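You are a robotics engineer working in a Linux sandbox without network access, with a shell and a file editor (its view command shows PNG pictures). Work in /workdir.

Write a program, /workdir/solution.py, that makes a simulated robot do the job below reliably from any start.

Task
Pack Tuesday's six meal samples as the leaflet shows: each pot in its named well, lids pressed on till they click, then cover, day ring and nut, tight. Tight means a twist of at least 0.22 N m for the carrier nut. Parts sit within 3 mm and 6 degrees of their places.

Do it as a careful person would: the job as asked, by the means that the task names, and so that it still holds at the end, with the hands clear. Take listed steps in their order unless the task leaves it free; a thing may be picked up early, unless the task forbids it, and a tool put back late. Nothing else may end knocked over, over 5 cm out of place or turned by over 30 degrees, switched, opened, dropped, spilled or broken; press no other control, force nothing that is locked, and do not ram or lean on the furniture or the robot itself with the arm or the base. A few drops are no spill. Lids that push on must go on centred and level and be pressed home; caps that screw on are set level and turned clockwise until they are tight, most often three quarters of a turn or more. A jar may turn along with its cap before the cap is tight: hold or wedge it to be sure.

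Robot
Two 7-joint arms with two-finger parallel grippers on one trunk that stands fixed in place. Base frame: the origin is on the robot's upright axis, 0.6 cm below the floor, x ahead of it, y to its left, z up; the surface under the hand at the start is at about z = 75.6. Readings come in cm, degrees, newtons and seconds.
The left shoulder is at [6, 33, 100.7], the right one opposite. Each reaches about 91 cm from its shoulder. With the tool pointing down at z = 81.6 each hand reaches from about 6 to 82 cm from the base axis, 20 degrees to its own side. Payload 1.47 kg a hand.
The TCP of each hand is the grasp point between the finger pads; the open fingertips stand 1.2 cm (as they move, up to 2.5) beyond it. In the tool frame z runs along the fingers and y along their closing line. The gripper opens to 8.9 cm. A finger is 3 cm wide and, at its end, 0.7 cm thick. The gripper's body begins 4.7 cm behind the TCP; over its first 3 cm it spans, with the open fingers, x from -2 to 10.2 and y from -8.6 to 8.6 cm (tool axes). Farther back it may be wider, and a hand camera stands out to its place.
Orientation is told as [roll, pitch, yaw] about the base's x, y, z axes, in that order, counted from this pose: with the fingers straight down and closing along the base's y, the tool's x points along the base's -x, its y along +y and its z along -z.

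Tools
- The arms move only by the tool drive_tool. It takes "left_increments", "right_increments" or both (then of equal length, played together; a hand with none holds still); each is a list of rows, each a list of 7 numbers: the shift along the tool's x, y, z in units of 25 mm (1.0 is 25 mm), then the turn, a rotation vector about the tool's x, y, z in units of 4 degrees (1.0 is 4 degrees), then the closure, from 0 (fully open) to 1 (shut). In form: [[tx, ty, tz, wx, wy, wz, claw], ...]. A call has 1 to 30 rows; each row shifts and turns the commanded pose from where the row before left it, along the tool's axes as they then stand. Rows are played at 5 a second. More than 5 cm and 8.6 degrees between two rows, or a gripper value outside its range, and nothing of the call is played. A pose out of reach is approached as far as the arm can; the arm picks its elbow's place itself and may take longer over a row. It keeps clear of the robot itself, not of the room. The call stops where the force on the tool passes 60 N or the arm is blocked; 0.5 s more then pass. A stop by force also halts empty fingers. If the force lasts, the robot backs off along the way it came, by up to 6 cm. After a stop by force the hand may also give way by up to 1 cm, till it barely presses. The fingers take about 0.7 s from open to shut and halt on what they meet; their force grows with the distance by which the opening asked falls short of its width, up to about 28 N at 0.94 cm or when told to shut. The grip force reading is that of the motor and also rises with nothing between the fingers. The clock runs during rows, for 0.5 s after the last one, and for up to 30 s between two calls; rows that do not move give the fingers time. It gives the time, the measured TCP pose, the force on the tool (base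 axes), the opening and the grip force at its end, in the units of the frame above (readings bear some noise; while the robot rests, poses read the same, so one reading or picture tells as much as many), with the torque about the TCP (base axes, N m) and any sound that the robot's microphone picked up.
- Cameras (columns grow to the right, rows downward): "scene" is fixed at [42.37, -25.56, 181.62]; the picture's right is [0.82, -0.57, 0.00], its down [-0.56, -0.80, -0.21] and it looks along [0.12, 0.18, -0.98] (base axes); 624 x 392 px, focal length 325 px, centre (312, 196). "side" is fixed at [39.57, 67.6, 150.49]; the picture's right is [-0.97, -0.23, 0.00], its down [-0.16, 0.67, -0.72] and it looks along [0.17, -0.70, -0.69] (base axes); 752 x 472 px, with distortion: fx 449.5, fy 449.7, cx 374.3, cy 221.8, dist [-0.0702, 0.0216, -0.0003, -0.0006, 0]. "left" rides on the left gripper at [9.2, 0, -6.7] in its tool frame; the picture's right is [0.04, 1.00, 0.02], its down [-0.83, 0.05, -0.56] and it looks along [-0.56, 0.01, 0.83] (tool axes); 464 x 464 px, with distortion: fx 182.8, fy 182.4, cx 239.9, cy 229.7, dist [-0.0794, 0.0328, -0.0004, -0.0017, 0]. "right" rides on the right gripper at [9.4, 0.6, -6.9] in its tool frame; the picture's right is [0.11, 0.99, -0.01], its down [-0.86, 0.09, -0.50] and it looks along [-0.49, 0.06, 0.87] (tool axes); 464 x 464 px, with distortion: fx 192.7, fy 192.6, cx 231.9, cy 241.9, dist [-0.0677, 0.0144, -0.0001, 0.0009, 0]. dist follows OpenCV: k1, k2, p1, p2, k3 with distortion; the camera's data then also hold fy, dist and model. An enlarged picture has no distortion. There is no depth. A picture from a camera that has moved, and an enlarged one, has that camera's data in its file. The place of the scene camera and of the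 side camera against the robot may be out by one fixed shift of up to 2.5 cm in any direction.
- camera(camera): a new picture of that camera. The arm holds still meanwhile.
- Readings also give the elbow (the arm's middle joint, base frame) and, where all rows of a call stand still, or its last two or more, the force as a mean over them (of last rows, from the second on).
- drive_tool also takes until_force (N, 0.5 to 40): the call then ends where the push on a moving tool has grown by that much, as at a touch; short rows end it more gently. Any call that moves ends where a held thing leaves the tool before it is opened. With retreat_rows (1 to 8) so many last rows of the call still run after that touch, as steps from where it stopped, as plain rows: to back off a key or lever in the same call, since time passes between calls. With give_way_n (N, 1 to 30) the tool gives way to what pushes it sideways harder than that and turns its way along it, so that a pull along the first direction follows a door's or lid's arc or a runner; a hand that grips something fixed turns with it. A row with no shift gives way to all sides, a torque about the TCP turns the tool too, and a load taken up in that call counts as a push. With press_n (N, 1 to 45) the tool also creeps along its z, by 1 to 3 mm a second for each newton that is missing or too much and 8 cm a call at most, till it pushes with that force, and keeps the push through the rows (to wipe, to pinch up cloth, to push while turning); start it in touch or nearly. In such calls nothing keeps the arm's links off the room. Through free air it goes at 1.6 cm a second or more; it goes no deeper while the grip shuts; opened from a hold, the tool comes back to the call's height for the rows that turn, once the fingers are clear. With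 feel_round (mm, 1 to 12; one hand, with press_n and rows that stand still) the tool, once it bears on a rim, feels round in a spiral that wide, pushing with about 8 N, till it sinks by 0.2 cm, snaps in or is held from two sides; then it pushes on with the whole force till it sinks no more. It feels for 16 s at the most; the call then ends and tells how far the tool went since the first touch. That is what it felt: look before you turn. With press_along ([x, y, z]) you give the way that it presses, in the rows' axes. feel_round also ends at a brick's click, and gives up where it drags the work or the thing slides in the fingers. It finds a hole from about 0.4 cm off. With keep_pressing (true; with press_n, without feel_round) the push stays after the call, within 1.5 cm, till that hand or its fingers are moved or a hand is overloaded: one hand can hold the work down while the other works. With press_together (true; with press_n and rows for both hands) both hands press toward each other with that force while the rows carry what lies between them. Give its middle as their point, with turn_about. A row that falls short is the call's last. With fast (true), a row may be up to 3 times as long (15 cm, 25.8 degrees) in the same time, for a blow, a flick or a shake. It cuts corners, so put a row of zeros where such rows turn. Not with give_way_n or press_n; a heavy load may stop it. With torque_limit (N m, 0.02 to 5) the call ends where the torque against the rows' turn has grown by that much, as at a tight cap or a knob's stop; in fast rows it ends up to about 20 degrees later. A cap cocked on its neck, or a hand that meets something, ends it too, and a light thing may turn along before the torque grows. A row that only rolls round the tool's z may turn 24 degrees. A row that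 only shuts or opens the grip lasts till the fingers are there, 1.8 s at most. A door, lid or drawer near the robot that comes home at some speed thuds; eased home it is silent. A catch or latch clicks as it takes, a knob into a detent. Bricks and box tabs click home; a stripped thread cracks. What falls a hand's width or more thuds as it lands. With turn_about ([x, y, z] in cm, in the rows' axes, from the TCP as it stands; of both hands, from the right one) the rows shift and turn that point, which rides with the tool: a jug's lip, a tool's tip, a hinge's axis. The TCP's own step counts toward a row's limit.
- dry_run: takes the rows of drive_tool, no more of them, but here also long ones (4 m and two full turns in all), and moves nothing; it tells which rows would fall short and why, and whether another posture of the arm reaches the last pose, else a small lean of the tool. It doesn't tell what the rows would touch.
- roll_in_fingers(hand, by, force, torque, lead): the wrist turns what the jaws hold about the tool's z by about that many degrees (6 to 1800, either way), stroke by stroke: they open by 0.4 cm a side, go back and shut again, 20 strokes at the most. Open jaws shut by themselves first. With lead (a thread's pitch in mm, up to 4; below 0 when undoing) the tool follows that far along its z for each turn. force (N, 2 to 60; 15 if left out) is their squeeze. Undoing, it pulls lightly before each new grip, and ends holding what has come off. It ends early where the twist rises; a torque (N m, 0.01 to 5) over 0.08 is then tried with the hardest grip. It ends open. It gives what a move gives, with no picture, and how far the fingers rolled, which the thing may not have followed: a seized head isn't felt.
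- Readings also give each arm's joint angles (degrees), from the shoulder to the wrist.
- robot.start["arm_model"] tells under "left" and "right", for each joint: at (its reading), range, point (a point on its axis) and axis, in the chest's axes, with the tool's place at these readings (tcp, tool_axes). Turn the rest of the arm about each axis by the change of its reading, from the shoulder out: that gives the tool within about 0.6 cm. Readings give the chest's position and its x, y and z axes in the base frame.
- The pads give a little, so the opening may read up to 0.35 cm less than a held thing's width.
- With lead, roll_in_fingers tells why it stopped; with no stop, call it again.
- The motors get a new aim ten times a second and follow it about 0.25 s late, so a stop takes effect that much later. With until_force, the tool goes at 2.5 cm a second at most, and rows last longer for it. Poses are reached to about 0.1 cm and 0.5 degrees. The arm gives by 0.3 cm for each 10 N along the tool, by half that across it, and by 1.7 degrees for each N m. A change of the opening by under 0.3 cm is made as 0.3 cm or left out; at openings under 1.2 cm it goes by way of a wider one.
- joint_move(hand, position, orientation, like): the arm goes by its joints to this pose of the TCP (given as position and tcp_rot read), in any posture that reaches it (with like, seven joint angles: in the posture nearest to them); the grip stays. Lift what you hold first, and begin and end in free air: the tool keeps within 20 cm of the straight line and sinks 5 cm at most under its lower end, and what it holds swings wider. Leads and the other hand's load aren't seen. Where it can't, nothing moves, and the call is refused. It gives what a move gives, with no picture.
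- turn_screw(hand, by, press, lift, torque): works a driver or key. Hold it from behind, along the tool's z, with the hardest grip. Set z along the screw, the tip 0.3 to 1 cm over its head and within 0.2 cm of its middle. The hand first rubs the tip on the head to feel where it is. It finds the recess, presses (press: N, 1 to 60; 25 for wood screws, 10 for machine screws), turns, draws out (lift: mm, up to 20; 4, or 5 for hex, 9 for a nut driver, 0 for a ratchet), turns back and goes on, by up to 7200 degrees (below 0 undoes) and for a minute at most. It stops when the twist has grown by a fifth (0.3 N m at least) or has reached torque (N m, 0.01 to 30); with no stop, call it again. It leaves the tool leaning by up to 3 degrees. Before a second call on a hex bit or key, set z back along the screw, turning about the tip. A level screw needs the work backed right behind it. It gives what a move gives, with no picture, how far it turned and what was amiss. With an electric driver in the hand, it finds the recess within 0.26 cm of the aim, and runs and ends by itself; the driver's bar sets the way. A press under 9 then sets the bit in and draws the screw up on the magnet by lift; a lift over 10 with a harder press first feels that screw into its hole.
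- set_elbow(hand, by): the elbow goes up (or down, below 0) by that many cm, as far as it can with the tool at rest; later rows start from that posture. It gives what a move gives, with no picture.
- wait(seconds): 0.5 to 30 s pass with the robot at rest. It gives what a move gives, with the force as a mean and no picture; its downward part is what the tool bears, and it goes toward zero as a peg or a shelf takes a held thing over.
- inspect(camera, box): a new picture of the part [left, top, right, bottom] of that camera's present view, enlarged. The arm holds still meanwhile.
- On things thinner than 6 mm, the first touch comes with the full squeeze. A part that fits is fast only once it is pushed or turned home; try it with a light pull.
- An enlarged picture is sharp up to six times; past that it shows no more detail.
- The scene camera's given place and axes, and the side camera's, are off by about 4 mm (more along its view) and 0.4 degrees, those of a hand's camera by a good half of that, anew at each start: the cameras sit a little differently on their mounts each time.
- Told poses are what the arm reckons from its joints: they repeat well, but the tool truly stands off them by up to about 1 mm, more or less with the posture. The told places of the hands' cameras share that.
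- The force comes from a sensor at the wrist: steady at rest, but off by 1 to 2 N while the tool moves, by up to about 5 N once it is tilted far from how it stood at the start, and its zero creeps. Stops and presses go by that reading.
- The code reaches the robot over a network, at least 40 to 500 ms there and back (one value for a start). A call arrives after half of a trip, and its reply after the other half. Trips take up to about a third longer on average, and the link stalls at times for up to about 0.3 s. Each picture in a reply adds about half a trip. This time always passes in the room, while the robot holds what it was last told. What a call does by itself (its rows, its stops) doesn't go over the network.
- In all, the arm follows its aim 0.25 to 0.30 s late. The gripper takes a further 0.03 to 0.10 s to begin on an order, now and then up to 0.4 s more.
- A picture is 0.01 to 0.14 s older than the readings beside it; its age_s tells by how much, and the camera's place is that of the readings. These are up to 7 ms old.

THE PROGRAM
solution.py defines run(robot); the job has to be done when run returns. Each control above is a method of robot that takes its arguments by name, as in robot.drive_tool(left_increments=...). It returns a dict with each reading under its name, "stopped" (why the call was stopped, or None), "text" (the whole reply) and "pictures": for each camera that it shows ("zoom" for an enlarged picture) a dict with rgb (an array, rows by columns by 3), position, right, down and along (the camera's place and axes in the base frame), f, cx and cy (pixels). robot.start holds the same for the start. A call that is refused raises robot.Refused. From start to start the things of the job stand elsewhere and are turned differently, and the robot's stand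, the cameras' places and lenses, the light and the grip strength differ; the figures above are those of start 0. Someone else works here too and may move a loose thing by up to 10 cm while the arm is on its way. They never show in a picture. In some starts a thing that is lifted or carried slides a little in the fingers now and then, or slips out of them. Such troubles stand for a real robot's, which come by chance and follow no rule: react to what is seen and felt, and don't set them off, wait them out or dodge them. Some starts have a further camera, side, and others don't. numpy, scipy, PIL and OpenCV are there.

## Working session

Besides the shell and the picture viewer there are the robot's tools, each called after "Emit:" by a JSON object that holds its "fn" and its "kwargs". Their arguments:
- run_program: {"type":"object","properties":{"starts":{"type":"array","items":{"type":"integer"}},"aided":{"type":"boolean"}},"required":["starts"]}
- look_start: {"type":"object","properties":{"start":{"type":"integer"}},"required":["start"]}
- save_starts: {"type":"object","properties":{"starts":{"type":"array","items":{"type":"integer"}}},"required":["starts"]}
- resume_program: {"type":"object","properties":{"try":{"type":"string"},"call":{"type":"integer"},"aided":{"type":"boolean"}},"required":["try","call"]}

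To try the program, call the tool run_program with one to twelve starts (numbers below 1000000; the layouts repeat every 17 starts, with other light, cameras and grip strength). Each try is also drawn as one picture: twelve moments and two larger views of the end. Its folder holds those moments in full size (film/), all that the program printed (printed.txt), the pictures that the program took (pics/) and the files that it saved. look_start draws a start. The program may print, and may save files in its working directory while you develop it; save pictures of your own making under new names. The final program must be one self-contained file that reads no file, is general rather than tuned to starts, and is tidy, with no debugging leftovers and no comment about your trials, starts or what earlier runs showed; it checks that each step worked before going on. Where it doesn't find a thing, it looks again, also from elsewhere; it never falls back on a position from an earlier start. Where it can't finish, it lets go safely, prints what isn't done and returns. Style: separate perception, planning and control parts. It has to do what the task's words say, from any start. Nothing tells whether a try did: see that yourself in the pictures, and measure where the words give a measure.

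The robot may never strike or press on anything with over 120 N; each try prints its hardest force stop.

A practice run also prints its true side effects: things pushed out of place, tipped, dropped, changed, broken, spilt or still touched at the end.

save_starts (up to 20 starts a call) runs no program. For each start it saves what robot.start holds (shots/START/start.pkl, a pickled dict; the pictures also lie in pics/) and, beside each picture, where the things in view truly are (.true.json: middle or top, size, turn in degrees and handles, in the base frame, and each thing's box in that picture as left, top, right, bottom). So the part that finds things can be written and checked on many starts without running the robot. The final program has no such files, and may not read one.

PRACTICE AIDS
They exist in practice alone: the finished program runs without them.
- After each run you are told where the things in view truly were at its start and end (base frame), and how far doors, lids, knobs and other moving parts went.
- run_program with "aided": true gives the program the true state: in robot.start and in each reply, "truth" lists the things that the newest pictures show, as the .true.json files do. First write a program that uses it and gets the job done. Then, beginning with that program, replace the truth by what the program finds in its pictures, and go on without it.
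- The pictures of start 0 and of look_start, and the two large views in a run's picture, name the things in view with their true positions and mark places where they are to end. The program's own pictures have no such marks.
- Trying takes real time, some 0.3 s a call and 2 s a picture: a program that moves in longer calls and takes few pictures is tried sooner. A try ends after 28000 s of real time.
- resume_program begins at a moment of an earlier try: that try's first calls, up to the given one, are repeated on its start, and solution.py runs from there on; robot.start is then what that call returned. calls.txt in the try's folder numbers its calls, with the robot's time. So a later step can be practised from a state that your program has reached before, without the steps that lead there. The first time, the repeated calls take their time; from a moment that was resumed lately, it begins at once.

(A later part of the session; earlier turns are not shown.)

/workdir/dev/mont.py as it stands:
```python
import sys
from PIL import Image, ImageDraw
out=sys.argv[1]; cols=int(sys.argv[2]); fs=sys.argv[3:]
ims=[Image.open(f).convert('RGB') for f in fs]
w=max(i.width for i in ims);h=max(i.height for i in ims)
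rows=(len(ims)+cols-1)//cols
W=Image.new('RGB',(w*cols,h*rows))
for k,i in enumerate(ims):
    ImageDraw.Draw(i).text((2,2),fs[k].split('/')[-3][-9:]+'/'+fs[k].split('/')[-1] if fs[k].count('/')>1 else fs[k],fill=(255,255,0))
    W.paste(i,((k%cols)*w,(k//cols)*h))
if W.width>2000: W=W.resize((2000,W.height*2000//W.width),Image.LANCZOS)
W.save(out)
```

Emit:
{"fn": "run_program", "kwargs": {"starts": [244455,294458,344461,394464,444467,494470,544473,594476,644479,694482,744485,794488]}}

```text
start 244455: the program ran to its end; ended at 856 s after 432 calls; force stops 0; side effects: none; picture: runs/059_start244455/film.png
truly, at the start (base frame, cm): sample carrier middle [56.9, 16.1, 81.4], turned -90.0 degrees; soup sample pot middle [54.8, 47.1, 78.9], turned -116.0 degrees; stew sample pot middle [57.1, -17.7, 78.9], turned 140.0 degrees; peas sample pot middle [55.9, -11.8, 78.9], turned -125.0 degrees; mash sample pot middle [56.6, 33.4, 78.9], turned -11.0 degrees; carrots sample pot middle [58.0, -6.3, 78.9], turned -36.0 degrees; berries sample pot middle [54.0, 40.9, 78.9], turned -18.0 degrees; carrier cover middle [65.9, 43.2, 77.1], turned -28.0 degrees; tuesday ring middle [62.5, -11.5, 76.9], turned -71.0 degrees; sample lid middle [48.5, 30.8, 77.0], turned -37.0 degrees; sample lid middle [48.2, 45.0, 77.0], turned 0.0 degrees; sample lid middle [46.7, 38.4, 77.0], turned -54.0 degrees; sample lid middle [48.3, -19.7, 77.0], turned 84.0 degrees; sample lid middle [50.5, -3.0, 77.0], turned 65.0 degrees; sample lid middle [47.6, -12.4, 77.0], turned -59.0 degrees; carrier nut middle [72.0, -8.9, 77.1], turned 137.0 degrees
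truly, at the end (base frame, cm): sample carrier middle [56.9, 16.1, 81.4], turned -89.0 degrees; soup sample pot middle [56.7, 22.6, 79.6], turned -86.0 degrees; stew sample pot middle [62.3, 19.4, 79.6], turned -154.0 degrees; peas sample pot middle [62.4, 13.0, 79.6], turned -173.0 degrees; mash sample pot middle [56.9, 9.7, 79.6], turned -65.0 degrees; carrots sample pot middle [51.3, 12.9, 79.6], turned -12.0 degrees; berries sample pot middle [51.2, 19.3, 79.6], turned -78.0 degrees; carrier cover middle [56.9, 16.1, 83.5], turned -52.0 degrees; tuesday ring middle [56.8, 16.1, 84.9], turned -10.0 degrees; sample lid middle [51.3, 12.9, 81.9], turned 59.0 degrees; sample lid middle [62.3, 19.4, 81.9], turned 17.0 degrees; sample lid middle [56.7, 22.6, 81.9], turned 30.0 degrees; sample lid middle [56.9, 9.7, 81.9], turned -144.0 degrees; sample lid middle [62.4, 13.0, 81.9], turned 36.0 degrees; sample lid middle [51.2, 19.3, 81.9], turned -16.0 degrees; carrier nut middle [56.9, 16.1, 86.3], turned 34.0 degrees
Setback: the lid isn't where it was.
All is packed, every lid clicked and the nut took 0.37 N m.

start 294458: the program ran to its end; ended at 1038 s after 432 calls; force stops 0; side effects: none; picture: runs/059_start294458/film.png
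truly, at the start (base frame, cm): sample carrier middle [57.4, 19.5, 80.0], turned -73.0 degrees; soup sample pot middle [50.1, 1.3, 77.4], turned -102.0 degrees; stew sample pot middle [50.7, -6.5, 77.4], turned -3.0 degrees; peas sample pot middle [47.4, 43.9, 77.4], turned -148.0 degrees; mash sample pot middle [50.8, -14.1, 77.4], turned 36.0 degrees; carrots sample pot middle [49.0, 33.3, 77.4], turned 83.0 degrees; berries sample pot middle [49.1, 50.6, 77.4], turned -39.0 degrees; carrier cover middle [59.6, 43.7, 75.6], turned -35.0 degrees; tuesday ring middle [61.3, -5.5, 75.3], turned 168.0 degrees; sample lid middle [42.4, 33.2, 75.5], turned 136.0 degrees; sample lid middle [39.8, 50.8, 75.5], turned 106.0 degrees; sample lid middle [41.1, 40.8, 75.5], turned -74.0 degrees; sample lid middle [43.4, -14.9, 75.5], turned 3.0 degrees; sample lid middle [42.5, 1.8, 75.5], turned 146.0 degrees; sample lid middle [42.3, -6.3, 75.5], turned -116.0 degrees; carrier nut middle [66.9, 0.6, 75.6], turned 176.0 degrees
truly, at the end (base frame, cm): sample carrier middle [52.5, 18.0, 80.0], turned -73.0 degrees; soup sample pot middle [50.5, 24.4, 78.1], turned -11.0 degrees; stew sample pot middle [57.0, 22.9, 78.1], turned 27.0 degrees; peas sample pot middle [58.9, 16.5, 78.1], turned 170.0 degrees; mash sample pot middle [54.3, 11.6, 78.1], turned 85.0 degrees; carrots sample pot middle [47.8, 13.1, 78.1], turned 78.0 degrees; berries sample pot middle [45.9, 19.6, 78.1], turned -86.0 degrees; carrier cover middle [52.5, 18.0, 82.3], turned -64.0 degrees; tuesday ring middle [52.4, 18.0, 83.7], turned 161.0 degrees; sample lid middle [58.9, 16.5, 80.5], turned 101.0 degrees; sample lid middle [45.9, 19.6, 80.5], turned 71.0 degrees; sample lid middle [57.0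, 22.9, 80.5], turned 4.0 degrees; sample lid middle [47.8, 13.1, 80.5], turned -3.0 degrees; sample lid middle [54.3, 11.6, 80.5], turned 44.0 degrees; sample lid middle [50.5, 24.4, 80.5], turned -91.0 degrees; carrier nut middle [52.5, 18.0, 85.2], turned 125.0 degrees
Setback: the views of the carrier don't agree.
All is packed, every lid clicked and the nut took 0.44 N m.

start 344461: the program ran to its end; ended at 840 s after 390 calls; force stops 0; side effects: none; picture: runs/059_start344461/film.png
truly, at the start (base frame, cm): sample carrier middle [62.6, 14.9, 82.3], turned -87.0 degrees; soup sample pot middle [59.1, 30.6, 79.5], turned 74.0 degrees; stew sample pot middle [56.8, 47.3, 79.5], turned -49.0 degrees; peas sample pot middle [60.0, -0.9, 79.5], turned 52.0 degrees; mash sample pot middle [61.2, -18.7, 79.5], turned 69.0 degrees; carrots sample pot middle [61.8, -10.1, 79.5], turned 1.0 degrees; berries sample pot middle [55.9, 38.1, 79.5], turned -95.0 degrees; carrier cover middle [70.4, 41.3, 77.4], turned 101.0 degrees; tuesday ring middle [71.5, -9.3, 77.1], turned -150.0 degrees; sample lid middle [49.5, 30.9, 77.3], turned -153.0 degrees; sample lid middle [46.9, 47.9, 77.3], turned -30.0 degrees; sample lid middle [47.7, 38.1, 77.3], turned 111.0 degrees; sample lid middle [52.8, -20.7, 77.3], turned 116.0 degrees; sample lid middle [50.4, -2.7, 77.3], turned 27.0 degrees; sample lid middle [53.8, -10.6, 77.3], turned 96.0 degrees; carrier nut middle [76.6, -4.4, 77.4], turned 110.0 degrees
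truly, at the end (base frame, cm): sample carrier middle [62.5, 14.9, 82.3], turned -87.0 degrees; soup sample pot middle [62.0, 22.3, 80.2], turned 128.0 degrees; stew sample pot middle [68.6, 19.0, 80.2], turned -72.0 degrees; peas sample pot middle [69.0, 11.6, 80.2], turned 59.0 degrees; mash sample pot middle [62.9, 7.4, 80.2], turned -38.0 degrees; carrots sample pot middle [56.2, 10.8, 80.2], turned -29.0 degrees; berries sample pot middle [55.8, 18.3, 80.2], turned -130.0 degrees; carrier cover middle [62.5, 14.8, 84.8], turned 77.0 degrees; tuesday ring middle [62.5, 14.8, 86.4], turned -96.0 degrees; sample lid middle [68.6, 19.0, 82.9], turned -116.0 degrees; sample lid middle [55.8, 18.3, 82.9], turned -119.0 degrees; sample lid middle [62.0, 22.3, 82.9], turned -33.0 degrees; sample lid middle [56.2, 10.8, 82.9], turned 105.0 degrees; sample lid middle [62.9, 7.4, 82.9], turned -81.0 degrees; sample lid middle [69.0, 11.6, 82.9], turned 125.0 degrees; carrier nut middle [62.5, 14.9, 88.0], turned -107.0 degrees
All is packed, every lid clicked and the nut took 0.39 N m.

start 394464: the program ran to its end; ended at 894 s after 398 calls; force stops 0; side effects: none; picture: runs/059_start394464/film.png
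truly, at the start (base frame, cm): sample carrier middle [48.8, -3.4, 81.0], turned -101.0 degrees; soup sample pot middle [46.9, -33.9, 78.5], turned -126.0 degrees; stew sample pot middle [45.1, -26.4, 78.5], turned 160.0 degrees; peas sample pot middle [48.5, -19.2, 78.5], turned -120.0 degrees; mash sample pot middle [50.7, 24.0, 78.5], turned 154.0 degrees; carrots sample pot middle [50.0, 15.6, 78.5], turned 165.0 degrees; berries sample pot middle [51.9, 30.5, 78.5], turned -144.0 degrees; carrier cover middle [62.6, 22.4, 76.7], turned 55.0 degrees; tuesday ring middle [55.4, -26.7, 76.4], turned -72.0 degrees; sample lid middle [42.1, 13.5, 76.6], turned 58.0 degrees; sample lid middle [43.6, 30.9, 76.6], turned 112.0 degrees; sample lid middle [43.2, 22.9, 76.6], turned -42.0 degrees; sample lid middle [39.9, -35.3, 76.6], turned -56.0 degrees; sample lid middle [37.6, -19.5, 76.6], turned -12.0 degrees; sample lid middle [37.4, -26.4, 76.6], turned 15.0 degrees; carrier nut middle [60.5, -22.5, 76.7], turned -59.0 degrees
truly, at the end (base frame, cm): sample carrier middle [48.8, -3.4, 81.0], turned -101.0 degrees; soup sample pot middle [50.0, 3.0, 79.2], turned -102.0 degrees; stew sample pot middle [54.9, -1.3, 79.2], turned 110.0 degrees; peas sample pot middle [53.6, -7.8, 79.2], turned -107.0 degrees; mash sample pot middle [47.4, -9.8, 79.2], turned 101.0 degrees; carrots sample pot middle [42.5, -5.5, 79.2], turned 160.0 degrees; berries sample pot middle [43.8, 1.0, 79.2], turned 162.0 degrees; carrier cover middle [48.8, -3.5, 83.2], turned 7.0 degrees; tuesday ring middle [48.7, -3.4, 84.6], turned -48.0 degrees; sample lid middle [47.4, -9.8, 81.5], turned -12.0 degrees; sample lid middle [50.0, 3.0, 81.5], turned 30.0 degrees; sample lid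 middle [54.9, -1.3, 81.5], turned -115.0 degrees; sample lid middle [53.6, -7.8, 81.5], turned -80.0 degrees; sample lid middle [42.5, -5.5, 81.5], turned -61.0 degrees; sample lid middle [43.8, 1.0, 81.5], turned 33.0 degrees; carrier nut middle [48.8, -3.4, 86.0], turned 41.0 degrees
All is packed, every lid clicked and the nut took 0.46 N m.

start 444467: the program ran to its end; ended at 848 s after 421 calls; force stops 0; side effects: none; picture: runs/059_start444467/film.png
truly, at the start (base frame, cm): sample carrier middle [46.8, 13.0, 81.5], turned -84.0 degrees; soup sample pot middle [48.5, 37.5, 78.8], turned -133.0 degrees; stew sample pot middle [50.1, 29.4, 78.8], turned -177.0 degrees; peas sample pot middle [48.9, -5.0, 78.8], turned -18.0 degrees; mash sample pot middle [49.5, -20.7, 78.8], turned 52.0 degrees; carrots sample pot middle [47.3, -12.8, 78.8], turned 156.0 degrees; berries sample pot middle [49.3, 47.4, 78.8], turned -23.0 degrees; carrier cover middle [59.7, 35.2, 77.0], turned 96.0 degrees; tuesday ring middle [57.7, -12.2, 76.7], turned -157.0 degrees; sample lid middle [39.7, 31.9, 76.9], turned -86.0 degrees; sample lid middle [41.3, 45.5, 76.9], turned 152.0 degrees; sample lid middle [39.4, 38.8, 76.9], turned 86.0 degrees; sample lid middle [41.1, -21.3, 76.9], turned 88.0 degrees; sample lid middle [40.5, -3.9, 76.9], turned 38.0 degrees; sample lid middle [39.9, -13.8, 76.9], turned -179.0 degrees; carrier nut middle [61.0, -6.2, 77.0], turned 141.0 degrees
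truly, at the end (base frame, cm): sample carrier middle [52.2, 14.0, 81.5], turned -84.0 degrees; soup sample pot middle [51.4, 20.8, 79.5], turned -98.0 degrees; stew sample pot middle [57.6, 18.1, 79.5], turned 170.0 degrees; peas sample pot middle [58.3, 11.2, 79.5], turned -17.0 degrees; mash sample pot middle [52.8, 7.2, 79.5], turned 94.0 degrees; carrots sample pot middle [46.6, 10.0, 79.5], turned -174.0 degrees; berries sample pot middle [46.0, 16.7, 79.5], turned -82.0 degrees; carrier cover middle [52.1, 13.9, 83.7], turned 72.0 degrees; tuesday ring middle [52.1, 14.0, 85.2], turned -121.0 degrees; sample lid middle [46.6, 10.0, 82.0], turned 11.0 degrees; sample lid middle [57.6, 18.1, 82.0], turned 169.0 degrees; sample lid middle [52.8, 7.2, 82.0], turned -75.0 degrees; sample lid middle [46.0, 16.7, 82.0], turned 40.0 degrees; sample lid middle [58.3, 11.2, 82.0], turned -5.0 degrees; sample lid middle [51.4, 20.8, 82.0], turned -150.0 degrees; carrier nut middle [52.2, 14.0, 86.7], turned 34.0 degrees
Setback: the views of the carrier don't agree.
All is packed, every lid clicked and the nut took 0.51 N m.

start 494470: the program ran to its end; ended at 928 s after 431 calls; force stops 0; side effects: none; picture: runs/059_start494470/film.png
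truly, at the start (base frame, cm): sample carrier middle [54.3, 4.3, 80.9], turned 4.0 degrees; soup sample pot middle [48.5, 36.3, 78.1], turned 146.0 degrees; stew sample pot middle [48.6, -27.8, 78.1], turned -5.0 degrees; peas sample pot middle [50.8, -20.0, 78.1], turned 119.0 degrees; mash sample pot middle [50.7, 19.4, 78.1], turned 12.0 degrees; carrots sample pot middle [47.9, 27.9, 78.1], turned 118.0 degrees; berries sample pot middle [50.0, -11.6, 78.1], turned -7.0 degrees; carrier cover middle [60.7, 29.4, 76.1], turned -103.0 degrees; tuesday ring middle [57.8, -22.1, 75.8], turned -158.0 degrees; sample lid middle [39.4, 20.1, 76.0], turned 4.0 degrees; sample lid middle [38.6, 39.6, 76.0], turned 154.0 degrees; sample lid middle [38.8, 30.5, 76.0], turned -27.0 degrees; sample lid middle [38.4, -29.7, 76.0], turned -89.0 degrees; sample lid middle [40.6, -10.4, 76.0], turned 130.0 degrees; sample lid middle [38.1, -21.7, 76.0], turned 58.0 degrees; carrier nut middle [64.8, -19.0, 76.1], turned -82.0 degrees
truly, at the end (base frame, cm): sample carrier middle [54.3, 4.3, 80.9], turned 4.0 degrees; soup sample pot middle [46.9, 3.9, 78.9], turned 111.0 degrees; stew sample pot middle [50.1, 10.5, 78.9], turned 37.0 degrees; peas sample pot middle [57.3, 10.8, 78.9], turned 124.0 degrees; mash sample pot middle [61.4, 4.8, 78.9], turned 35.0 degrees; carrots sample pot middle [58.2, -1.7, 78.9], turned 70.0 degrees; berries sample pot middle [50.9, -2.3, 78.9], turned -14.0 degrees; carrier cover middle [54.2, 4.4, 83.3], turned -127.0 degrees; tuesday ring middle [54.3, 4.4, 84.9], turned -140.0 degrees; sample lid middle [58.2, -1.7, 81.5], turned -19.0 degrees; sample lid middle [61.4, 4.8, 81.5], turned 125.0 degrees; sample lid middle [57.3,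 10.8, 81.5], turned -63.0 degrees; sample lid middle [50.9, -2.3, 81.5], turned 25.0 degrees; sample lid middle [50.1, 10.5, 81.5], turned 94.0 degrees; sample lid middle [46.9, 3.9, 81.5], turned 135.0 degrees; carrier nut middle [54.3, 4.3, 86.5], turned 26.0 degrees
Setback: the Tuesday ring isn't where it was.
All is packed, every lid clicked and the nut took 0.38 N m.

start 544473: the program ran to its end; ended at 1006 s after 414 calls; force stops 0; side effects: none; picture: runs/059_start544473/film.png
truly, at the start (base frame, cm): sample carrier middle [54.8, 1.8, 82.0], turned -87.0 degrees; soup sample pot middle [47.8, 37.3, 79.3], turned -144.0 degrees; stew sample pot middle [52.3, 19.8, 79.3], turned -120.0 degrees; peas sample pot middle [56.3, -30.3, 79.3], turned -153.0 degrees; mash sample pot middle [49.5, 26.9, 79.3], turned 24.0 degrees; carrots sample pot middle [56.1, -15.0, 79.3], turned 67.0 degrees; berries sample pot middle [54.2, -23.1, 79.3], turned 10.0 degrees; carrier cover middle [63.2, 28.2, 77.3], turned 154.0 degrees; tuesday ring middle [63.7, -24.6, 77.0], turned 68.0 degrees; sample lid middle [41.7, 19.5, 77.2], turned -3.0 degrees; sample lid middle [40.4, 37.3, 77.2], turned -159.0 degrees; sample lid middle [40.8, 27.6, 77.2], turned -164.0 degrees; sample lid middle [49.1, -32.5, 77.2], turned 111.0 degrees; sample lid middle [47.2, -14.8, 77.2], turned -167.0 degrees; sample lid middle [46.3, -25.0, 77.2], turned 16.0 degrees; carrier nut middle [73.2, -20.8, 77.3], turned -95.0 degrees
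truly, at the end (base frame, cm): sample carrier middle [59.6, 4.2, 82.0], turned -85.0 degrees; soup sample pot middle [58.9, 11.3, 80.0], turned -103.0 degrees; stew sample pot middle [65.3, 8.2, 80.0], turned -114.0 degrees; peas sample pot middle [65.9, 1.1, 80.0], turned -99.0 degrees; mash sample pot middle [60.0, -2.8, 80.0], turned -13.0 degrees; carrots sample pot middle [53.6, 0.2, 80.0], turned 44.0 degrees; berries sample pot middle [53.1, 7.3, 80.0], turned 64.0 degrees; carrier cover middle [59.5, 4.2, 84.4], turned 113.0 degrees; tuesday ring middle [59.5, 4.2, 85.9], turned 92.0 degrees; sample lid middle [60.0, -2.8, 82.6], turned -60.0 degrees; sample lid middle [53.6, 0.2, 82.6], turned -180.0 degrees; sample lid middle [58.9, 11.3, 82.6], turned -176.0 degrees; sample lid middle [65.9, 1.1, 82.6], turned -177.0 degrees; sample lid middle [53.1, 7.3, 82.6], turned 151.0 degrees; sample lid middle [65.3, 8.2, 82.6], turned 99.0 degrees; carrier nut middle [59.6, 4.2, 87.5], turned 71.0 degrees
Setback: the views of the carrier don't agree.
All is packed, every lid clicked and the nut took 0.51 N m.

start 594476: the program ran to its end; ended at 900 s after 394 calls; force stops 0; side effects: none; picture: runs/059_start594476/film.png
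truly, at the start (base frame, cm): sample carrier middle [56.3, 1.9, 80.5], turned -108.0 degrees; soup sample pot middle [58.0, 34.2, 77.6], turned -55.0 degrees; stew sample pot middle [55.3, 17.9, 77.6], turned -175.0 degrees; peas sample pot middle [51.8, -24.7, 77.6], turned -2.0 degrees; mash sample pot middle [53.0, -34.7, 77.6], turned 41.0 degrees; carrots sample pot middle [55.0, -15.6, 77.6], turned -8.0 degrees; berries sample pot middle [55.6, 26.1, 77.6], turned 82.0 degrees; carrier cover middle [67.8, 23.1, 75.6], turned -131.0 degrees; tuesday ring middle [61.2, -25.1, 75.3], turned 87.0 degrees; sample lid middle [44.8, 18.1, 75.5], turned 75.0 degrees; sample lid middle [49.0, 36.3, 75.5], turned -125.0 degrees; sample lid middle [48.2, 28.1, 75.5], turned -165.0 degrees; sample lid middle [43.2, -33.9, 75.5], turned -84.0 degrees; sample lid middle [45.5, -15.1, 75.5], turned -55.0 degrees; sample lid middle [44.1, -25.9, 75.5], turned 97.0 degrees; carrier nut middle [72.2, -18.1, 75.6], turned -11.0 degrees
truly, at the end (base frame, cm): sample carrier middle [56.2, 1.9, 80.5], turned -109.0 degrees; soup sample pot middle [58.5, 8.8, 78.4], turned -31.0 degrees; stew sample pot middle [63.3, 3.4, 78.4], turned 173.0 degrees; peas sample pot middle [61.0, -3.6, 78.4], turned 33.0 degrees; mash sample pot middle [53.8, -5.0, 78.4], turned 80.0 degrees; carrots sample pot middle [49.0, 0.3, 78.4], turned -21.0 degrees; berries sample pot middle [51.4, 7.3, 78.4], turned 47.0 degrees; carrier cover middle [56.3, 1.8, 82.9], turned 179.0 degrees; tuesday ring middle [56.3, 1.8, 84.5], turned 103.0 degrees; sample lid middle [53.8, -5.0, 81.0], turned -152.0 degrees; sample lid middle [58.5, 8.8, 81.0], turned -54.0 degrees; sample lid middle [63.3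, 3.4, 81.0], turned -151.0 degrees; sample lid middle [49.0, 0.3, 81.0], turned -12.0 degrees; sample lid middle [61.0, -3.6, 81.0], turned -122.0 degrees; sample lid middle [51.4, 7.3, 81.0], turned 101.0 degrees; carrier nut middle [56.2, 1.9, 86.1], turned 112.0 degrees
All is packed, every lid clicked and the nut took 0.49 N m.

start 644479: the program ran to its end; ended at 841 s after 402 calls; force stops 0; side effects: none; picture: runs/059_start644479/film.png
truly, at the start (base frame, cm): sample carrier middle [65.6, 12.2, 82.2], turned -85.0 degrees; soup sample pot middle [62.9, -3.7, 79.4], turned -175.0 degrees; stew sample pot middle [60.8, 28.6, 79.4], turned -136.0 degrees; peas sample pot middle [63.3, 38.9, 79.4], turned 121.0 degrees; mash sample pot middle [60.9, 48.4, 79.4], turned 131.0 degrees; carrots sample pot middle [62.0, -12.4, 79.4], turned -135.0 degrees; berries sample pot middle [63.0, -20.1, 79.4], turned -87.0 degrees; carrier cover middle [74.3, 36.5, 77.4], turned -177.0 degrees; tuesday ring middle [69.6, -12.7, 77.1], turned 172.0 degrees; sample lid middle [54.1, 30.3, 77.3], turned -61.0 degrees; sample lid middle [53.9, 46.3, 77.3], turned -170.0 degrees; sample lid middle [54.7, 39.1, 77.3], turned -44.0 degrees; sample lid middle [55.7, -20.9, 77.3], turned -6.0 degrees; sample lid middle [53.3, -5.3, 77.3], turned -37.0 degrees; sample lid middle [52.1, -13.0, 77.3], turned 84.0 degrees; carrier nut middle [76.0, -9.5, 77.4], turned -153.0 degrees
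truly, at the end (base frame, cm): sample carrier middle [65.5, 12.2, 82.2], turned -85.0 degrees; soup sample pot middle [64.8, 19.4, 80.1], turned -92.0 degrees; stew sample pot middle [71.3, 16.3, 80.1], turned -143.0 degrees; peas sample pot middle [71.9, 9.2, 80.1], turned 54.0 degrees; mash sample pot middle [65.9, 5.1, 80.1], turned 71.0 degrees; carrots sample pot middle [59.5, 8.1, 80.1], turned -165.0 degrees; berries sample pot middle [58.9, 15.3, 80.1], turned -15.0 degrees; carrier cover middle [65.5, 12.1, 84.5], turned 158.0 degrees; tuesday ring middle [65.4, 12.2, 86.1], turned -122.0 degrees; sample lid middle [71.9, 9.2, 82.7], turned -122.0 degrees; sample lid middle [65.9, 5.1, 82.7], turned 112.0 degrees; sample lid middle [64.8, 19.4, 82.7], turned 44.0 degrees; sample lid middle [59.5, 8.1, 82.7], turned -24.0 degrees; sample lid middle [71.3, 16.3, 82.7], turned -14.0 degrees; sample lid middle [58.9, 15.3, 82.7], turned 119.0 degrees; carrier nut middle [65.5, 12.2, 87.6], turned -51.0 degrees
All is packed, every lid clicked and the nut took 0.45 N m.

start 694482: the program ran to its end; ended at 1168 s after 448 calls; force stops 0; side effects: none; picture: runs/059_start694482/film.png
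truly, at the start (base frame, cm): sample carrier middle [66.0, 10.1, 80.4], turned -106.0 degrees; soup sample pot middle [62.9, -17.3, 77.9], turned 99.0 degrees; stew sample pot middle [57.4, 34.2, 77.9], turned -174.0 degrees; peas sample pot middle [61.4, 39.7, 77.9], turned 133.0 degrees; mash sample pot middle [56.4, 27.7, 77.9], turned -176.0 degrees; carrots sample pot middle [65.0, -25.1, 77.9], turned -15.0 degrees; berries sample pot middle [59.5, -10.3, 77.9], turned -122.0 degrees; carrier cover middle [70.3, 32.6, 76.2], turned -7.0 degrees; tuesday ring middle [69.8, -15.1, 75.9], turned 112.0 degrees; sample lid middle [49.7, 27.1, 76.0], turned 146.0 degrees; sample lid middle [49.9, 42.4, 76.0], turned 76.0 degrees; sample lid middle [50.3, 35.3, 76.0], turned -158.0 degrees; sample lid middle [56.7, -25.4, 76.0], turned 116.0 degrees; sample lid middle [51.2, -11.9, 76.0], turned 107.0 degrees; sample lid middle [55.5, -18.8, 76.0], turned 74.0 degrees; carrier nut middle [74.8, -10.0, 76.2], turned 177.0 degrees
truly, at the end (base frame, cm): sample carrier middle [66.0, 10.0, 80.4], turned -106.0 degrees; soup sample pot middle [67.7, 16.1, 78.6], turned -147.0 degrees; stew sample pot middle [72.1, 11.5, 78.6], turned 180.0 degrees; peas sample pot middle [70.3, 5.4, 78.6], turned -179.0 degrees; mash sample pot middle [64.0, 3.8, 78.6], turned 119.0 degrees; carrots sample pot middle [59.6, 8.5, 78.6], turned -67.0 degrees; berries sample pot middle [61.4, 14.7, 78.6], turned -109.0 degrees; carrier cover middle [66.0, 9.9, 82.5], turned -31.0 degrees; tuesday ring middle [65.9, 10.0, 83.9], turned 172.0 degrees; sample lid middle [67.7, 16.1, 80.9], turned 123.0 degrees; sample lid middle [64.0, 3.8, 80.9], turned 32.0 degrees; sample lid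 middle [59.6, 8.5, 80.9], turned 114.0 degrees; sample lid middle [61.4, 14.7, 80.9], turned 39.0 degrees; sample lid middle [72.1, 11.5, 80.9], turned 131.0 degrees; sample lid middle [70.3, 5.4, 80.9], turned 3.0 degrees; carrier nut middle [66.0, 10.0, 85.3], turned 39.0 degrees
Setback: the lid isn't where it was.
All is packed, every lid clicked and the nut took 0.45 N m.

start 744485: the program ran to its end; ended at 881 s after 388 calls; force stops 0; side effects: none; picture: runs/059_start744485/film.png
truly, at the start (base frame, cm): sample carrier middle [64.9, 6.5, 81.2], turned -86.0 degrees; soup sample pot middle [60.9, -21.1, 78.4], turned 126.0 degrees; stew sample pot middle [62.0, -29.9, 78.4], turned 34.0 degrees; peas sample pot middle [64.7, 39.1, 78.4], turned 1.0 degrees; mash sample pot middle [64.5, 22.9, 78.4], turned 118.0 degrees; carrots sample pot middle [62.0, -13.2, 78.4], turned 123.0 degrees; berries sample pot middle [63.8, 31.3, 78.4], turned -74.0 degrees; carrier cover middle [76.4, 27.0, 76.4], turned -47.0 degrees; tuesday ring middle [69.1, -19.2, 76.1], turned -131.0 degrees; sample lid middle [56.3, 26.1, 76.3], turned -68.0 degrees; sample lid middle [55.9, 41.2, 76.3], turned -159.0 degrees; sample lid middle [55.7, 33.9, 76.3], turned -178.0 degrees; sample lid middle [53.6, -29.3, 76.3], turned 57.0 degrees; sample lid middle [50.6, -10.0, 76.3], turned 106.0 degrees; sample lid middle [51.5, -19.1, 76.3], turned -11.0 degrees; carrier nut middle [77.0, -18.0, 76.4], turned -104.0 degrees
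truly, at the end (base frame, cm): sample carrier middle [64.7, 6.5, 81.2], turned -87.0 degrees; soup sample pot middle [64.2, 13.7, 79.1], turned -180.0 degrees; stew sample pot middle [70.7, 10.4, 79.1], turned -30.0 degrees; peas sample pot middle [71.3, 3.2, 79.1], turned -71.0 degrees; mash sample pot middle [65.1, -0.9, 79.1], turned 76.0 degrees; carrots sample pot middle [58.5, 2.4, 79.1], turned 93.0 degrees; berries sample pot middle [58.2, 9.7, 79.1], turned -98.0 degrees; carrier cover middle [64.7, 6.4, 83.6], turned -20.0 degrees; tuesday ring middle [64.6, 6.4, 85.2], turned -63.0 degrees; sample lid middle [71.3, 3.2, 81.7], turned -122.0 degrees; sample lid middle [58.2, 9.7, 81.7], turned 81.0 degrees; sample lid middle [64.2, 13.7, 81.7], turned 63.0 degrees; sample lid middle [58.5, 2.4, 81.7], turned 64.0 degrees; sample lid middle [65.1, -0.9, 81.7], turned -15.0 degrees; sample lid middle [70.7, 10.4, 81.7], turned 85.0 degrees; carrier nut middle [64.7, 6.5, 86.8], turned -165.0 degrees
All is packed, every lid clicked and the nut took 0.41 N m.

start 794488: the program ran to its end; ended at 999 s after 425 calls; force stops 0; side effects: none; picture: runs/059_start794488/film.png
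truly, at the start (base frame, cm): sample carrier middle [54.6, 9.2, 80.2], turned -98.0 degrees; soup sample pot middle [52.9, -8.3, 77.7], turned -117.0 degrees; stew sample pot middle [49.4, 32.2, 77.7], turned 16.0 degrees; peas sample pot middle [52.4, -15.8, 77.7], turned 3.0 degrees; mash sample pot middle [49.7, 26.3, 77.7], turned -84.0 degrees; carrots sample pot middle [50.1, 42.0, 77.7], turned -71.0 degrees; berries sample pot middle [51.9, -21.7, 77.7], turned -80.0 degrees; carrier cover middle [63.9, 32.5, 75.9], turned -74.0 degrees; tuesday ring middle [59.4, -16.0, 75.6], turned 41.0 degrees; sample lid middle [41.7, 26.3, 75.8], turned 170.0 degrees; sample lid middle [41.7, 40.9, 75.8], turned 59.0 degrees; sample lid middle [43.0, 34.3, 75.8], turned -125.0 degrees; sample lid middle [43.0, -22.7, 75.8], turned 62.0 degrees; sample lid middle [46.8, -9.8, 75.8], turned 33.0 degrees; sample lid middle [45.9, -16.3, 75.8], turned -59.0 degrees; carrier nut middle [65.6, -14.6, 75.9], turned 76.0 degrees
truly, at the end (base frame, cm): sample carrier middle [54.5, 9.1, 80.2], turned -99.0 degrees; soup sample pot middle [55.4, 15.5, 78.3], turned -46.0 degrees; stew sample pot middle [60.4, 11.4, 78.3], turned -3.0 degrees; peas sample pot middle [59.4, 5.1, 78.3], turned 26.0 degrees; mash sample pot middle [53.4, 2.8, 78.3], turned -138.0 degrees; carrots sample pot middle [48.4, 6.9, 78.3], turned -115.0 degrees; berries sample pot middle [49.5, 13.2, 78.3], turned -45.0 degrees; carrier cover middle [54.5, 9.1, 82.3], turned -117.0 degrees; tuesday ring middle [54.4, 9.1, 83.7], turned 88.0 degrees; sample lid middle [55.4, 15.5, 80.6], turned 151.0 degrees; sample lid middle [53.4, 2.8, 80.6], turned -79.0 degrees; sample lid middle [49.5,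 13.2, 80.6], turned -157.0 degrees; sample lid middle [48.4, 6.9, 80.6], turned 168.0 degrees; sample lid middle [59.4, 5.1, 80.6], turned 21.0 degrees; sample lid middle [60.4, 11.4, 80.6], turned 12.0 degrees; carrier nut middle [54.5, 9.1, 85.1], turned -144.0 degrees
Setback: the lid isn't where it was.
All is packed, every lid clicked and the nut took 0.38 N m.
```

```bash
cd /workdir && cp solution.py out/banked_059.py && python dev/mont.py out/m1.png 4 $(for d in runs/059_start*; do ls $d/pics/*_zoom.png | tail -1; done)
```

```text
(no output)
```

View /workdir/out/m1.png

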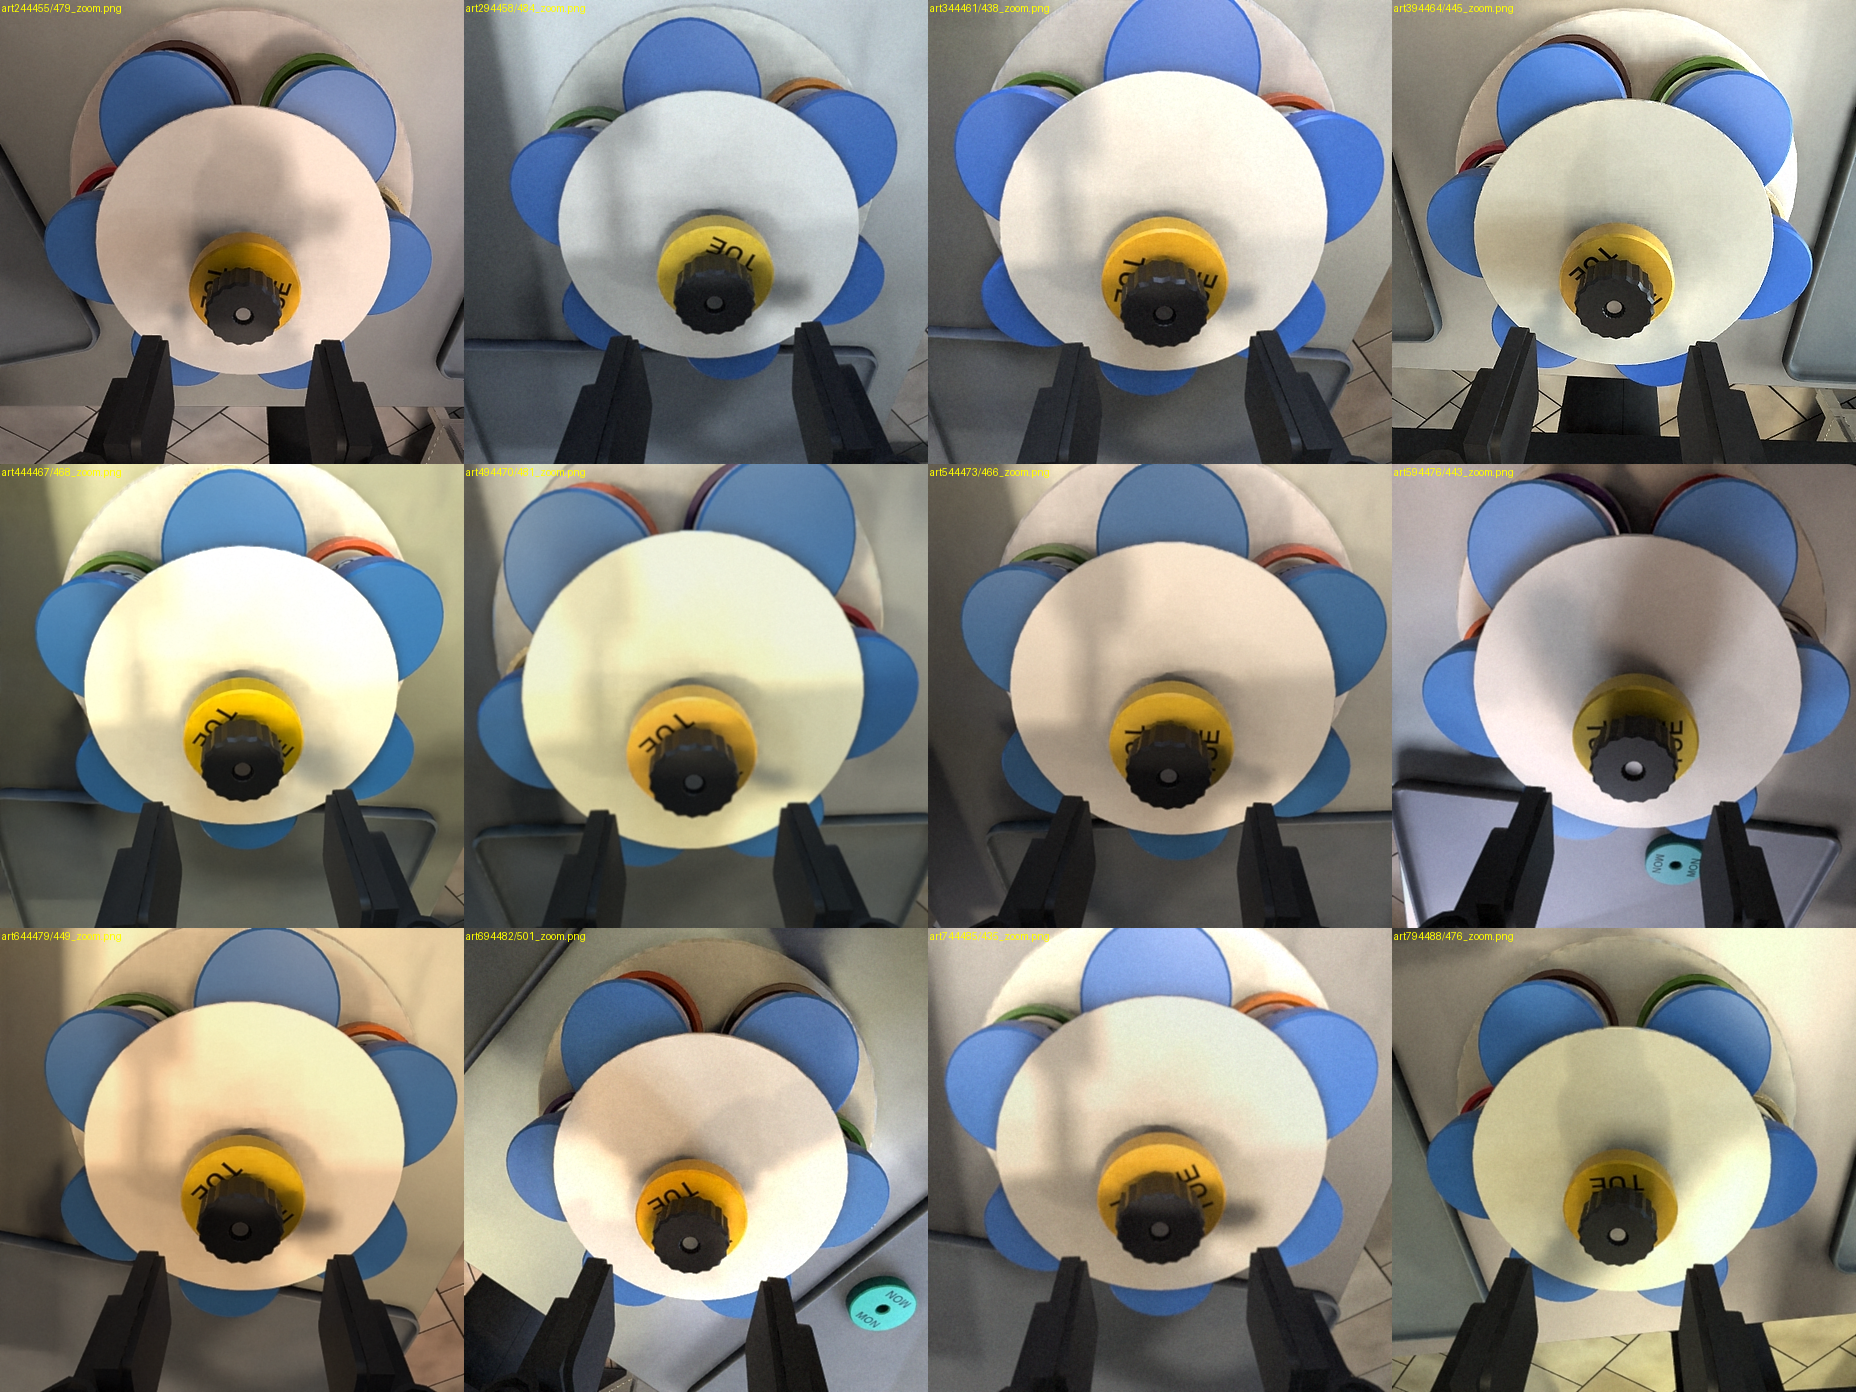

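Emit:
{"fn": "run_program", "kwargs": {"starts": [844491,894494,944497,994500,150014]}}

```text
start 844491: the program ran to its end; ended at 890 s after 419 calls; force stops 0; side effects: none; picture: runs/060_start844491/film.png
truly, at the start (base frame, cm): sample carrier middle [47.3, 10.3, 81.6], turned -97.0 degrees; soup sample pot middle [45.6, -5.5, 78.8], turned 171.0 degrees; stew sample pot middle [42.4, 34.9, 78.8], turned -102.0 degrees; peas sample pot middle [41.7, -22.1, 78.8], turned -15.0 degrees; mash sample pot middle [44.7, 26.1, 78.8], turned -77.0 degrees; carrots sample pot middle [41.3, 45.6, 78.8], turned -173.0 degrees; berries sample pot middle [42.9, -12.9, 78.8], turned -18.0 degrees; carrier cover middle [56.6, -21.4, 76.8], turned -147.0 degrees; tuesday ring middle [55.1, 34.3, 76.5], turned -6.0 degrees; sample lid middle [32.3, -22.1, 76.7], turned -28.0 degrees; sample lid middle [35.2, -7.3, 76.7], turned 76.0 degrees; sample lid middle [34.4, -15.4, 76.7], turned -2.0 degrees; sample lid middle [36.3, 26.6, 76.7], turned -8.0 degrees; sample lid middle [34.0, 43.7, 76.7], turned 93.0 degrees; sample lid middle [33.1, 34.1, 76.7], turned -86.0 degrees; carrier nut middle [61.1, 41.0, 76.8], turned 2.0 degrees
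truly, at the end (base frame, cm): sample carrier middle [47.3, 10.3, 81.6], turned -97.0 degrees; soup sample pot middle [48.1, 17.5, 79.5], turned 171.0 degrees; stew sample pot middle [53.8, 13.1, 79.5], turned -125.0 degrees; peas sample pot middle [53.0, 6.0, 79.5], turned 4.0 degrees; mash sample pot middle [46.3, 3.2, 79.5], turned -126.0 degrees; carrots sample pot middle [40.6, 7.5, 79.5], turned 140.0 degrees; berries sample pot middle [41.4, 14.7, 79.5], turned 18.0 degrees; carrier cover middle [47.2, 10.3, 83.9], turned -117.0 degrees; tuesday ring middle [47.3, 10.3, 85.5], turned -36.0 degrees; sample lid middle [46.3, 3.2, 82.1], turned 128.0 degrees; sample lid middle [53.0, 6.0, 82.1], turned 118.0 degrees; sample lid middle [48.1, 17.5, 82.1], turned 154.0 degrees; sample lid middle [53.8, 13.1, 82.1], turned 10.0 degrees; sample lid middle [40.6, 7.5, 82.1], turned 46.0 degrees; sample lid middle [41.4, 14.7, 82.1], turned 131.0 degrees; carrier nut middle [47.3, 10.3, 87.0], turned 39.0 degrees
Setback: the berries pot isn't where it was.
All is packed, every lid clicked and the nut took 0.38 N m.

start 894494: the program ran to its end; ended at 937 s after 419 calls; force stops 0; side effects: none; picture: runs/060_start894494/film.png
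truly, at the start (base frame, cm): sample carrier middle [47.5, 8.4, 80.3], turned -101.0 degrees; soup sample pot middle [50.6, -26.8, 77.5], turned -135.0 degrees; stew sample pot middle [44.5, 34.6, 77.5], turned -14.0 degrees; peas sample pot middle [45.3, 42.3, 77.5], turned 157.0 degrees; mash sample pot middle [43.1, 23.6, 77.5], turned -132.0 degrees; carrots sample pot middle [46.3, -9.3, 77.5], turned -140.0 degrees; berries sample pot middle [49.4, -16.5, 77.5], turned -61.0 degrees; carrier cover middle [55.6, 31.7, 75.5], turned 70.0 degrees; tuesday ring middle [56.0, -16.7, 75.2], turned -12.0 degrees; sample lid middle [34.4, 22.9, 75.4], turned -21.0 degrees; sample lid middle [35.0, 40.0, 75.4], turned 39.0 degrees; sample lid middle [34.5, 30.9, 75.4], turned -43.0 degrees; sample lid middle [41.1, -26.9, 75.4], turned 11.0 degrees; sample lid middle [36.7, -10.8, 75.4], turned 160.0 degrees; sample lid middle [40.8, -19.6, 75.4], turned 52.0 degrees; carrier nut middle [64.9, -10.4, 75.5], turned 134.0 degrees
truly, at the end (base frame, cm): sample carrier middle [44.7, 7.4, 80.3], turned -100.0 degrees; soup sample pot middle [45.8, 14.4, 78.3], turned -105.0 degrees; stew sample pot middle [51.4, 9.8, 78.3], turned -38.0 degrees; peas sample pot middle [50.1, 2.6, 78.3], turned 104.0 degrees; mash sample pot middle [43.2, 0.2, 78.3], turned 179.0 degrees; carrots sample pot middle [37.7, 4.8, 78.3], turned -128.0 degrees; berries sample pot middle [39.1, 12.1, 78.3], turned -31.0 degrees; carrier cover middle [44.6, 7.3, 82.7], turned 43.0 degrees; tuesday ring middle [44.6, 7.3, 84.3], turned 18.0 degrees; sample lid middle [43.2, 0.2, 80.9], turned -87.0 degrees; sample lid middle [51.4, 9.8, 80.9], turned 87.0 degrees; sample lid middle [39.1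, 12.1, 80.9], turned -38.0 degrees; sample lid middle [45.8, 14.4, 80.9], turned 66.0 degrees; sample lid middle [37.7, 4.8, 80.9], turned 106.0 degrees; sample lid middle [50.1, 2.6, 80.9], turned 19.0 degrees; carrier nut middle [44.7, 7.4, 85.9], turned -2.0 degrees
Setback: the views of the carrier don't agree.
All is packed, every lid clicked and the nut took 0.38 N m.

start 944497: the program ran to its end; ended at 1059 s after 434 calls; force stops 0; side effects: none; picture: runs/060_start944497/film.png
truly, at the start (base frame, cm): sample carrier middle [62.6, 11.5, 82.0], turned -90.0 degrees; soup sample pot middle [59.4, -23.0, 79.2], turned 6.0 degrees; stew sample pot middle [58.3, 44.5, 79.2], turned 133.0 degrees; peas sample pot middle [60.6, 27.2, 79.2], turned -65.0 degrees; mash sample pot middle [61.1, -16.4, 79.2], turned -154.0 degrees; carrots sample pot middle [60.8, -8.2, 79.2], turned 130.0 degrees; berries sample pot middle [60.6, 33.9, 79.2], turned -107.0 degrees; carrier cover middle [72.7, 35.4, 77.2], turned -9.0 degrees; tuesday ring middle [69.5, -16.2, 76.9], turned 24.0 degrees; sample lid middle [52.4, 26.9, 77.1], turned 87.0 degrees; sample lid middle [50.2, 46.6, 77.1], turned -123.0 degrees; sample lid middle [52.0, 36.3, 77.1], turned -41.0 degrees; sample lid middle [51.2, -23.0, 77.1], turned -129.0 degrees; sample lid middle [49.5, -8.2, 77.1], turned 165.0 degrees; sample lid middle [50.6, -15.4, 77.1], turned 27.0 degrees; carrier nut middle [77.7, -11.1, 77.2], turned -23.0 degrees
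truly, at the end (base frame, cm): sample carrier middle [56.5, 9.5, 82.0], turned -91.0 degrees; soup sample pot middle [56.5, 16.9, 79.9], turned 60.0 degrees; stew sample pot middle [62.8, 13.0, 79.9], turned 102.0 degrees; peas sample pot middle [62.6, 5.8, 79.9], turned -89.0 degrees; mash sample pot middle [56.4, 2.2, 79.9], turned -118.0 degrees; carrots sample pot middle [50.0, 5.9, 79.9], turned 136.0 degrees; berries sample pot middle [50.2, 13.1, 79.9], turned -136.0 degrees; carrier cover middle [56.5, 9.4, 84.4], turned -75.0 degrees; tuesday ring middle [56.4, 9.5, 86.0], turned 48.0 degrees; sample lid middle [62.6, 5.8, 82.6], turned 39.0 degrees; sample lid middle [56.4, 2.2, 82.6], turned 159.0 degrees; sample lid middle [62.8, 13.0, 82.6], turned -11.0 degrees; sample lid middle [56.5, 16.9, 82.6], turned -105.0 degrees; sample lid middle [50.0, 5.9, 82.6], turned 146.0 degrees; sample lid middle [50.2, 13.1, 82.6], turned 57.0 degrees; carrier nut middle [56.5, 9.5, 87.6], turned -79.0 degrees
Setback: the views of the carrier don't agree.
All is packed, every lid clicked and the nut took 0.41 N m.

start 994500: the program ran to its end; ended at 1074 s after 444 calls; force stops 0; side effects: none; picture: runs/060_start994500/film.png
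truly, at the start (base frame, cm): sample carrier middle [62.3, -3.1, 81.9], turned -98.0 degrees; soup sample pot middle [59.2, -29.2, 79.1], turned -14.0 degrees; stew sample pot middle [62.4, 28.2, 79.1], turned 115.0 degrees; peas sample pot middle [61.2, 21.2, 79.1], turned 69.0 degrees; mash sample pot middle [57.7, -19.3, 79.1], turned 122.0 degrees; carrots sample pot middle [59.5, 13.5, 79.1], turned 99.0 degrees; berries sample pot middle [59.6, -36.0, 79.1], turned -124.0 degrees; carrier cover middle [74.6, 16.6, 77.0], turned 121.0 degrees; tuesday ring middle [66.3, -29.8, 76.7], turned -25.0 degrees; sample lid middle [52.7, 16.2, 76.9], turned -68.0 degrees; sample lid middle [51.9, 33.0, 76.9], turned -55.0 degrees; sample lid middle [54.1, 24.0, 76.9], turned -26.0 degrees; sample lid middle [47.2, -37.1, 76.9], turned -76.0 degrees; sample lid middle [48.4, -20.2, 76.9], turned -153.0 degrees; sample lid middle [48.8, -29.7, 76.9], turned -55.0 degrees; carrier nut middle [77.0, -22.6, 77.0], turned -87.0 degrees
truly, at the end (base frame, cm): sample carrier middle [62.3, -3.0, 81.9], turned -101.0 degrees; soup sample pot middle [63.6, 4.2, 79.8], turned 15.0 degrees; stew sample pot middle [69.1, -0.7, 79.8], turned 143.0 degrees; peas sample pot middle [67.7, -7.8, 79.8], turned 161.0 degrees; mash sample pot middle [60.7, -10.2, 79.8], turned 146.0 degrees; carrots sample pot middle [55.3, -5.4, 79.8], turned 87.0 degrees; berries sample pot middle [56.7, 1.8, 79.8], turned -76.0 degrees; carrier cover middle [62.2, -3.0, 84.3], turned 131.0 degrees; tuesday ring middle [62.2, -3.0, 85.9], turned -1.0 degrees; sample lid middle [63.6, 4.2, 82.4], turned 33.0 degrees; sample lid middle [60.7, -10.2, 82.4], turned 177.0 degrees; sample lid middle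 [69.1, -0.7, 82.4], turned 11.0 degrees; sample lid middle [55.3, -5.4, 82.4], turned 1.0 degrees; sample lid middle [67.7, -7.8, 82.4], turned 104.0 degrees; sample lid middle [56.7, 1.8, 82.4], turned -49.0 degrees; carrier nut middle [62.3, -3.0, 87.4], turned -98.0 degrees
All is packed, every lid clicked and the nut took 0.38 N m.

start 150014: the program ran to its end; ended at 1045 s after 417 calls; force stops 0; side effects: none; picture: runs/060_start150014/film.png
truly, at the start (base frame, cm): sample carrier middle [55.7, 1.1, 81.4], turned -93.0 degrees; soup sample pot middle [52.5, 36.6, 78.5], turned -12.0 degrees; stew sample pot middle [52.3, -14.2, 78.5], turned 152.0 degrees; peas sample pot middle [51.1, 27.0, 78.5], turned -106.0 degrees; mash sample pot middle [49.5, -34.0, 78.5], turned 177.0 degrees; carrots sample pot middle [51.4, 17.5, 78.5], turned 15.0 degrees; berries sample pot middle [50.4, -26.0, 78.5], turned -63.0 degrees; carrier cover middle [66.0, 25.6, 76.5], turned 108.0 degrees; tuesday ring middle [59.1, -25.0, 76.1], turned -69.0 degrees; sample lid middle [43.4, 20.3, 76.3], turned -48.0 degrees; sample lid middle [43.4, 35.1, 76.3], turned -146.0 degrees; sample lid middle [42.6, 27.8, 76.3], turned -100.0 degrees; sample lid middle [40.4, -32.9, 76.3], turned -127.0 degrees; sample lid middle [44.3, -14.8, 76.3], turned 152.0 degrees; sample lid middle [40.9, -22.6, 76.3], turned -34.0 degrees; carrier nut middle [66.5, -21.4, 76.5], turned -81.0 degrees
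truly, at the end (base frame, cm): sample carrier middle [55.6, 1.1, 81.4], turned -93.0 degrees; soup sample pot middle [55.9, 8.5, 79.2], turned 30.0 degrees; stew sample pot middle [62.1, 4.4, 79.2], turned -178.0 degrees; peas sample pot middle [61.7, -2.9, 79.2], turned -130.0 degrees; mash sample pot middle [55.0, -6.4, 79.2], turned -136.0 degrees; carrots sample pot middle [48.8, -2.3, 79.2], turned 3.0 degrees; berries sample pot middle [49.3, 5.3, 79.2], turned -23.0 degrees; carrier cover middle [55.5, 1.0, 83.8], turned 36.0 degrees; tuesday ring middle [55.5, 1.1, 85.4], turned -45.0 degrees; sample lid middle [62.1, 4.4, 81.9], turned -90.0 degrees; sample lid middle [49.3, 5.3, 81.9], turned -147.0 degrees; sample lid middle [48.8, -2.3, 81.9], turned -161.0 degrees; sample lid middle [55.0, -6.4, 81.9], turned 6.0 degrees; sample lid middle [61.7, -2.9, 81.9], turned 134.0 degrees; sample lid middle [55.9, 8.5, 81.9], turned -22.0 degrees; carrier nut middle [55.6, 1.1, 87.0], turned 89.0 degrees
All is packed, every lid clicked and the nut took 0.40 N m.
```

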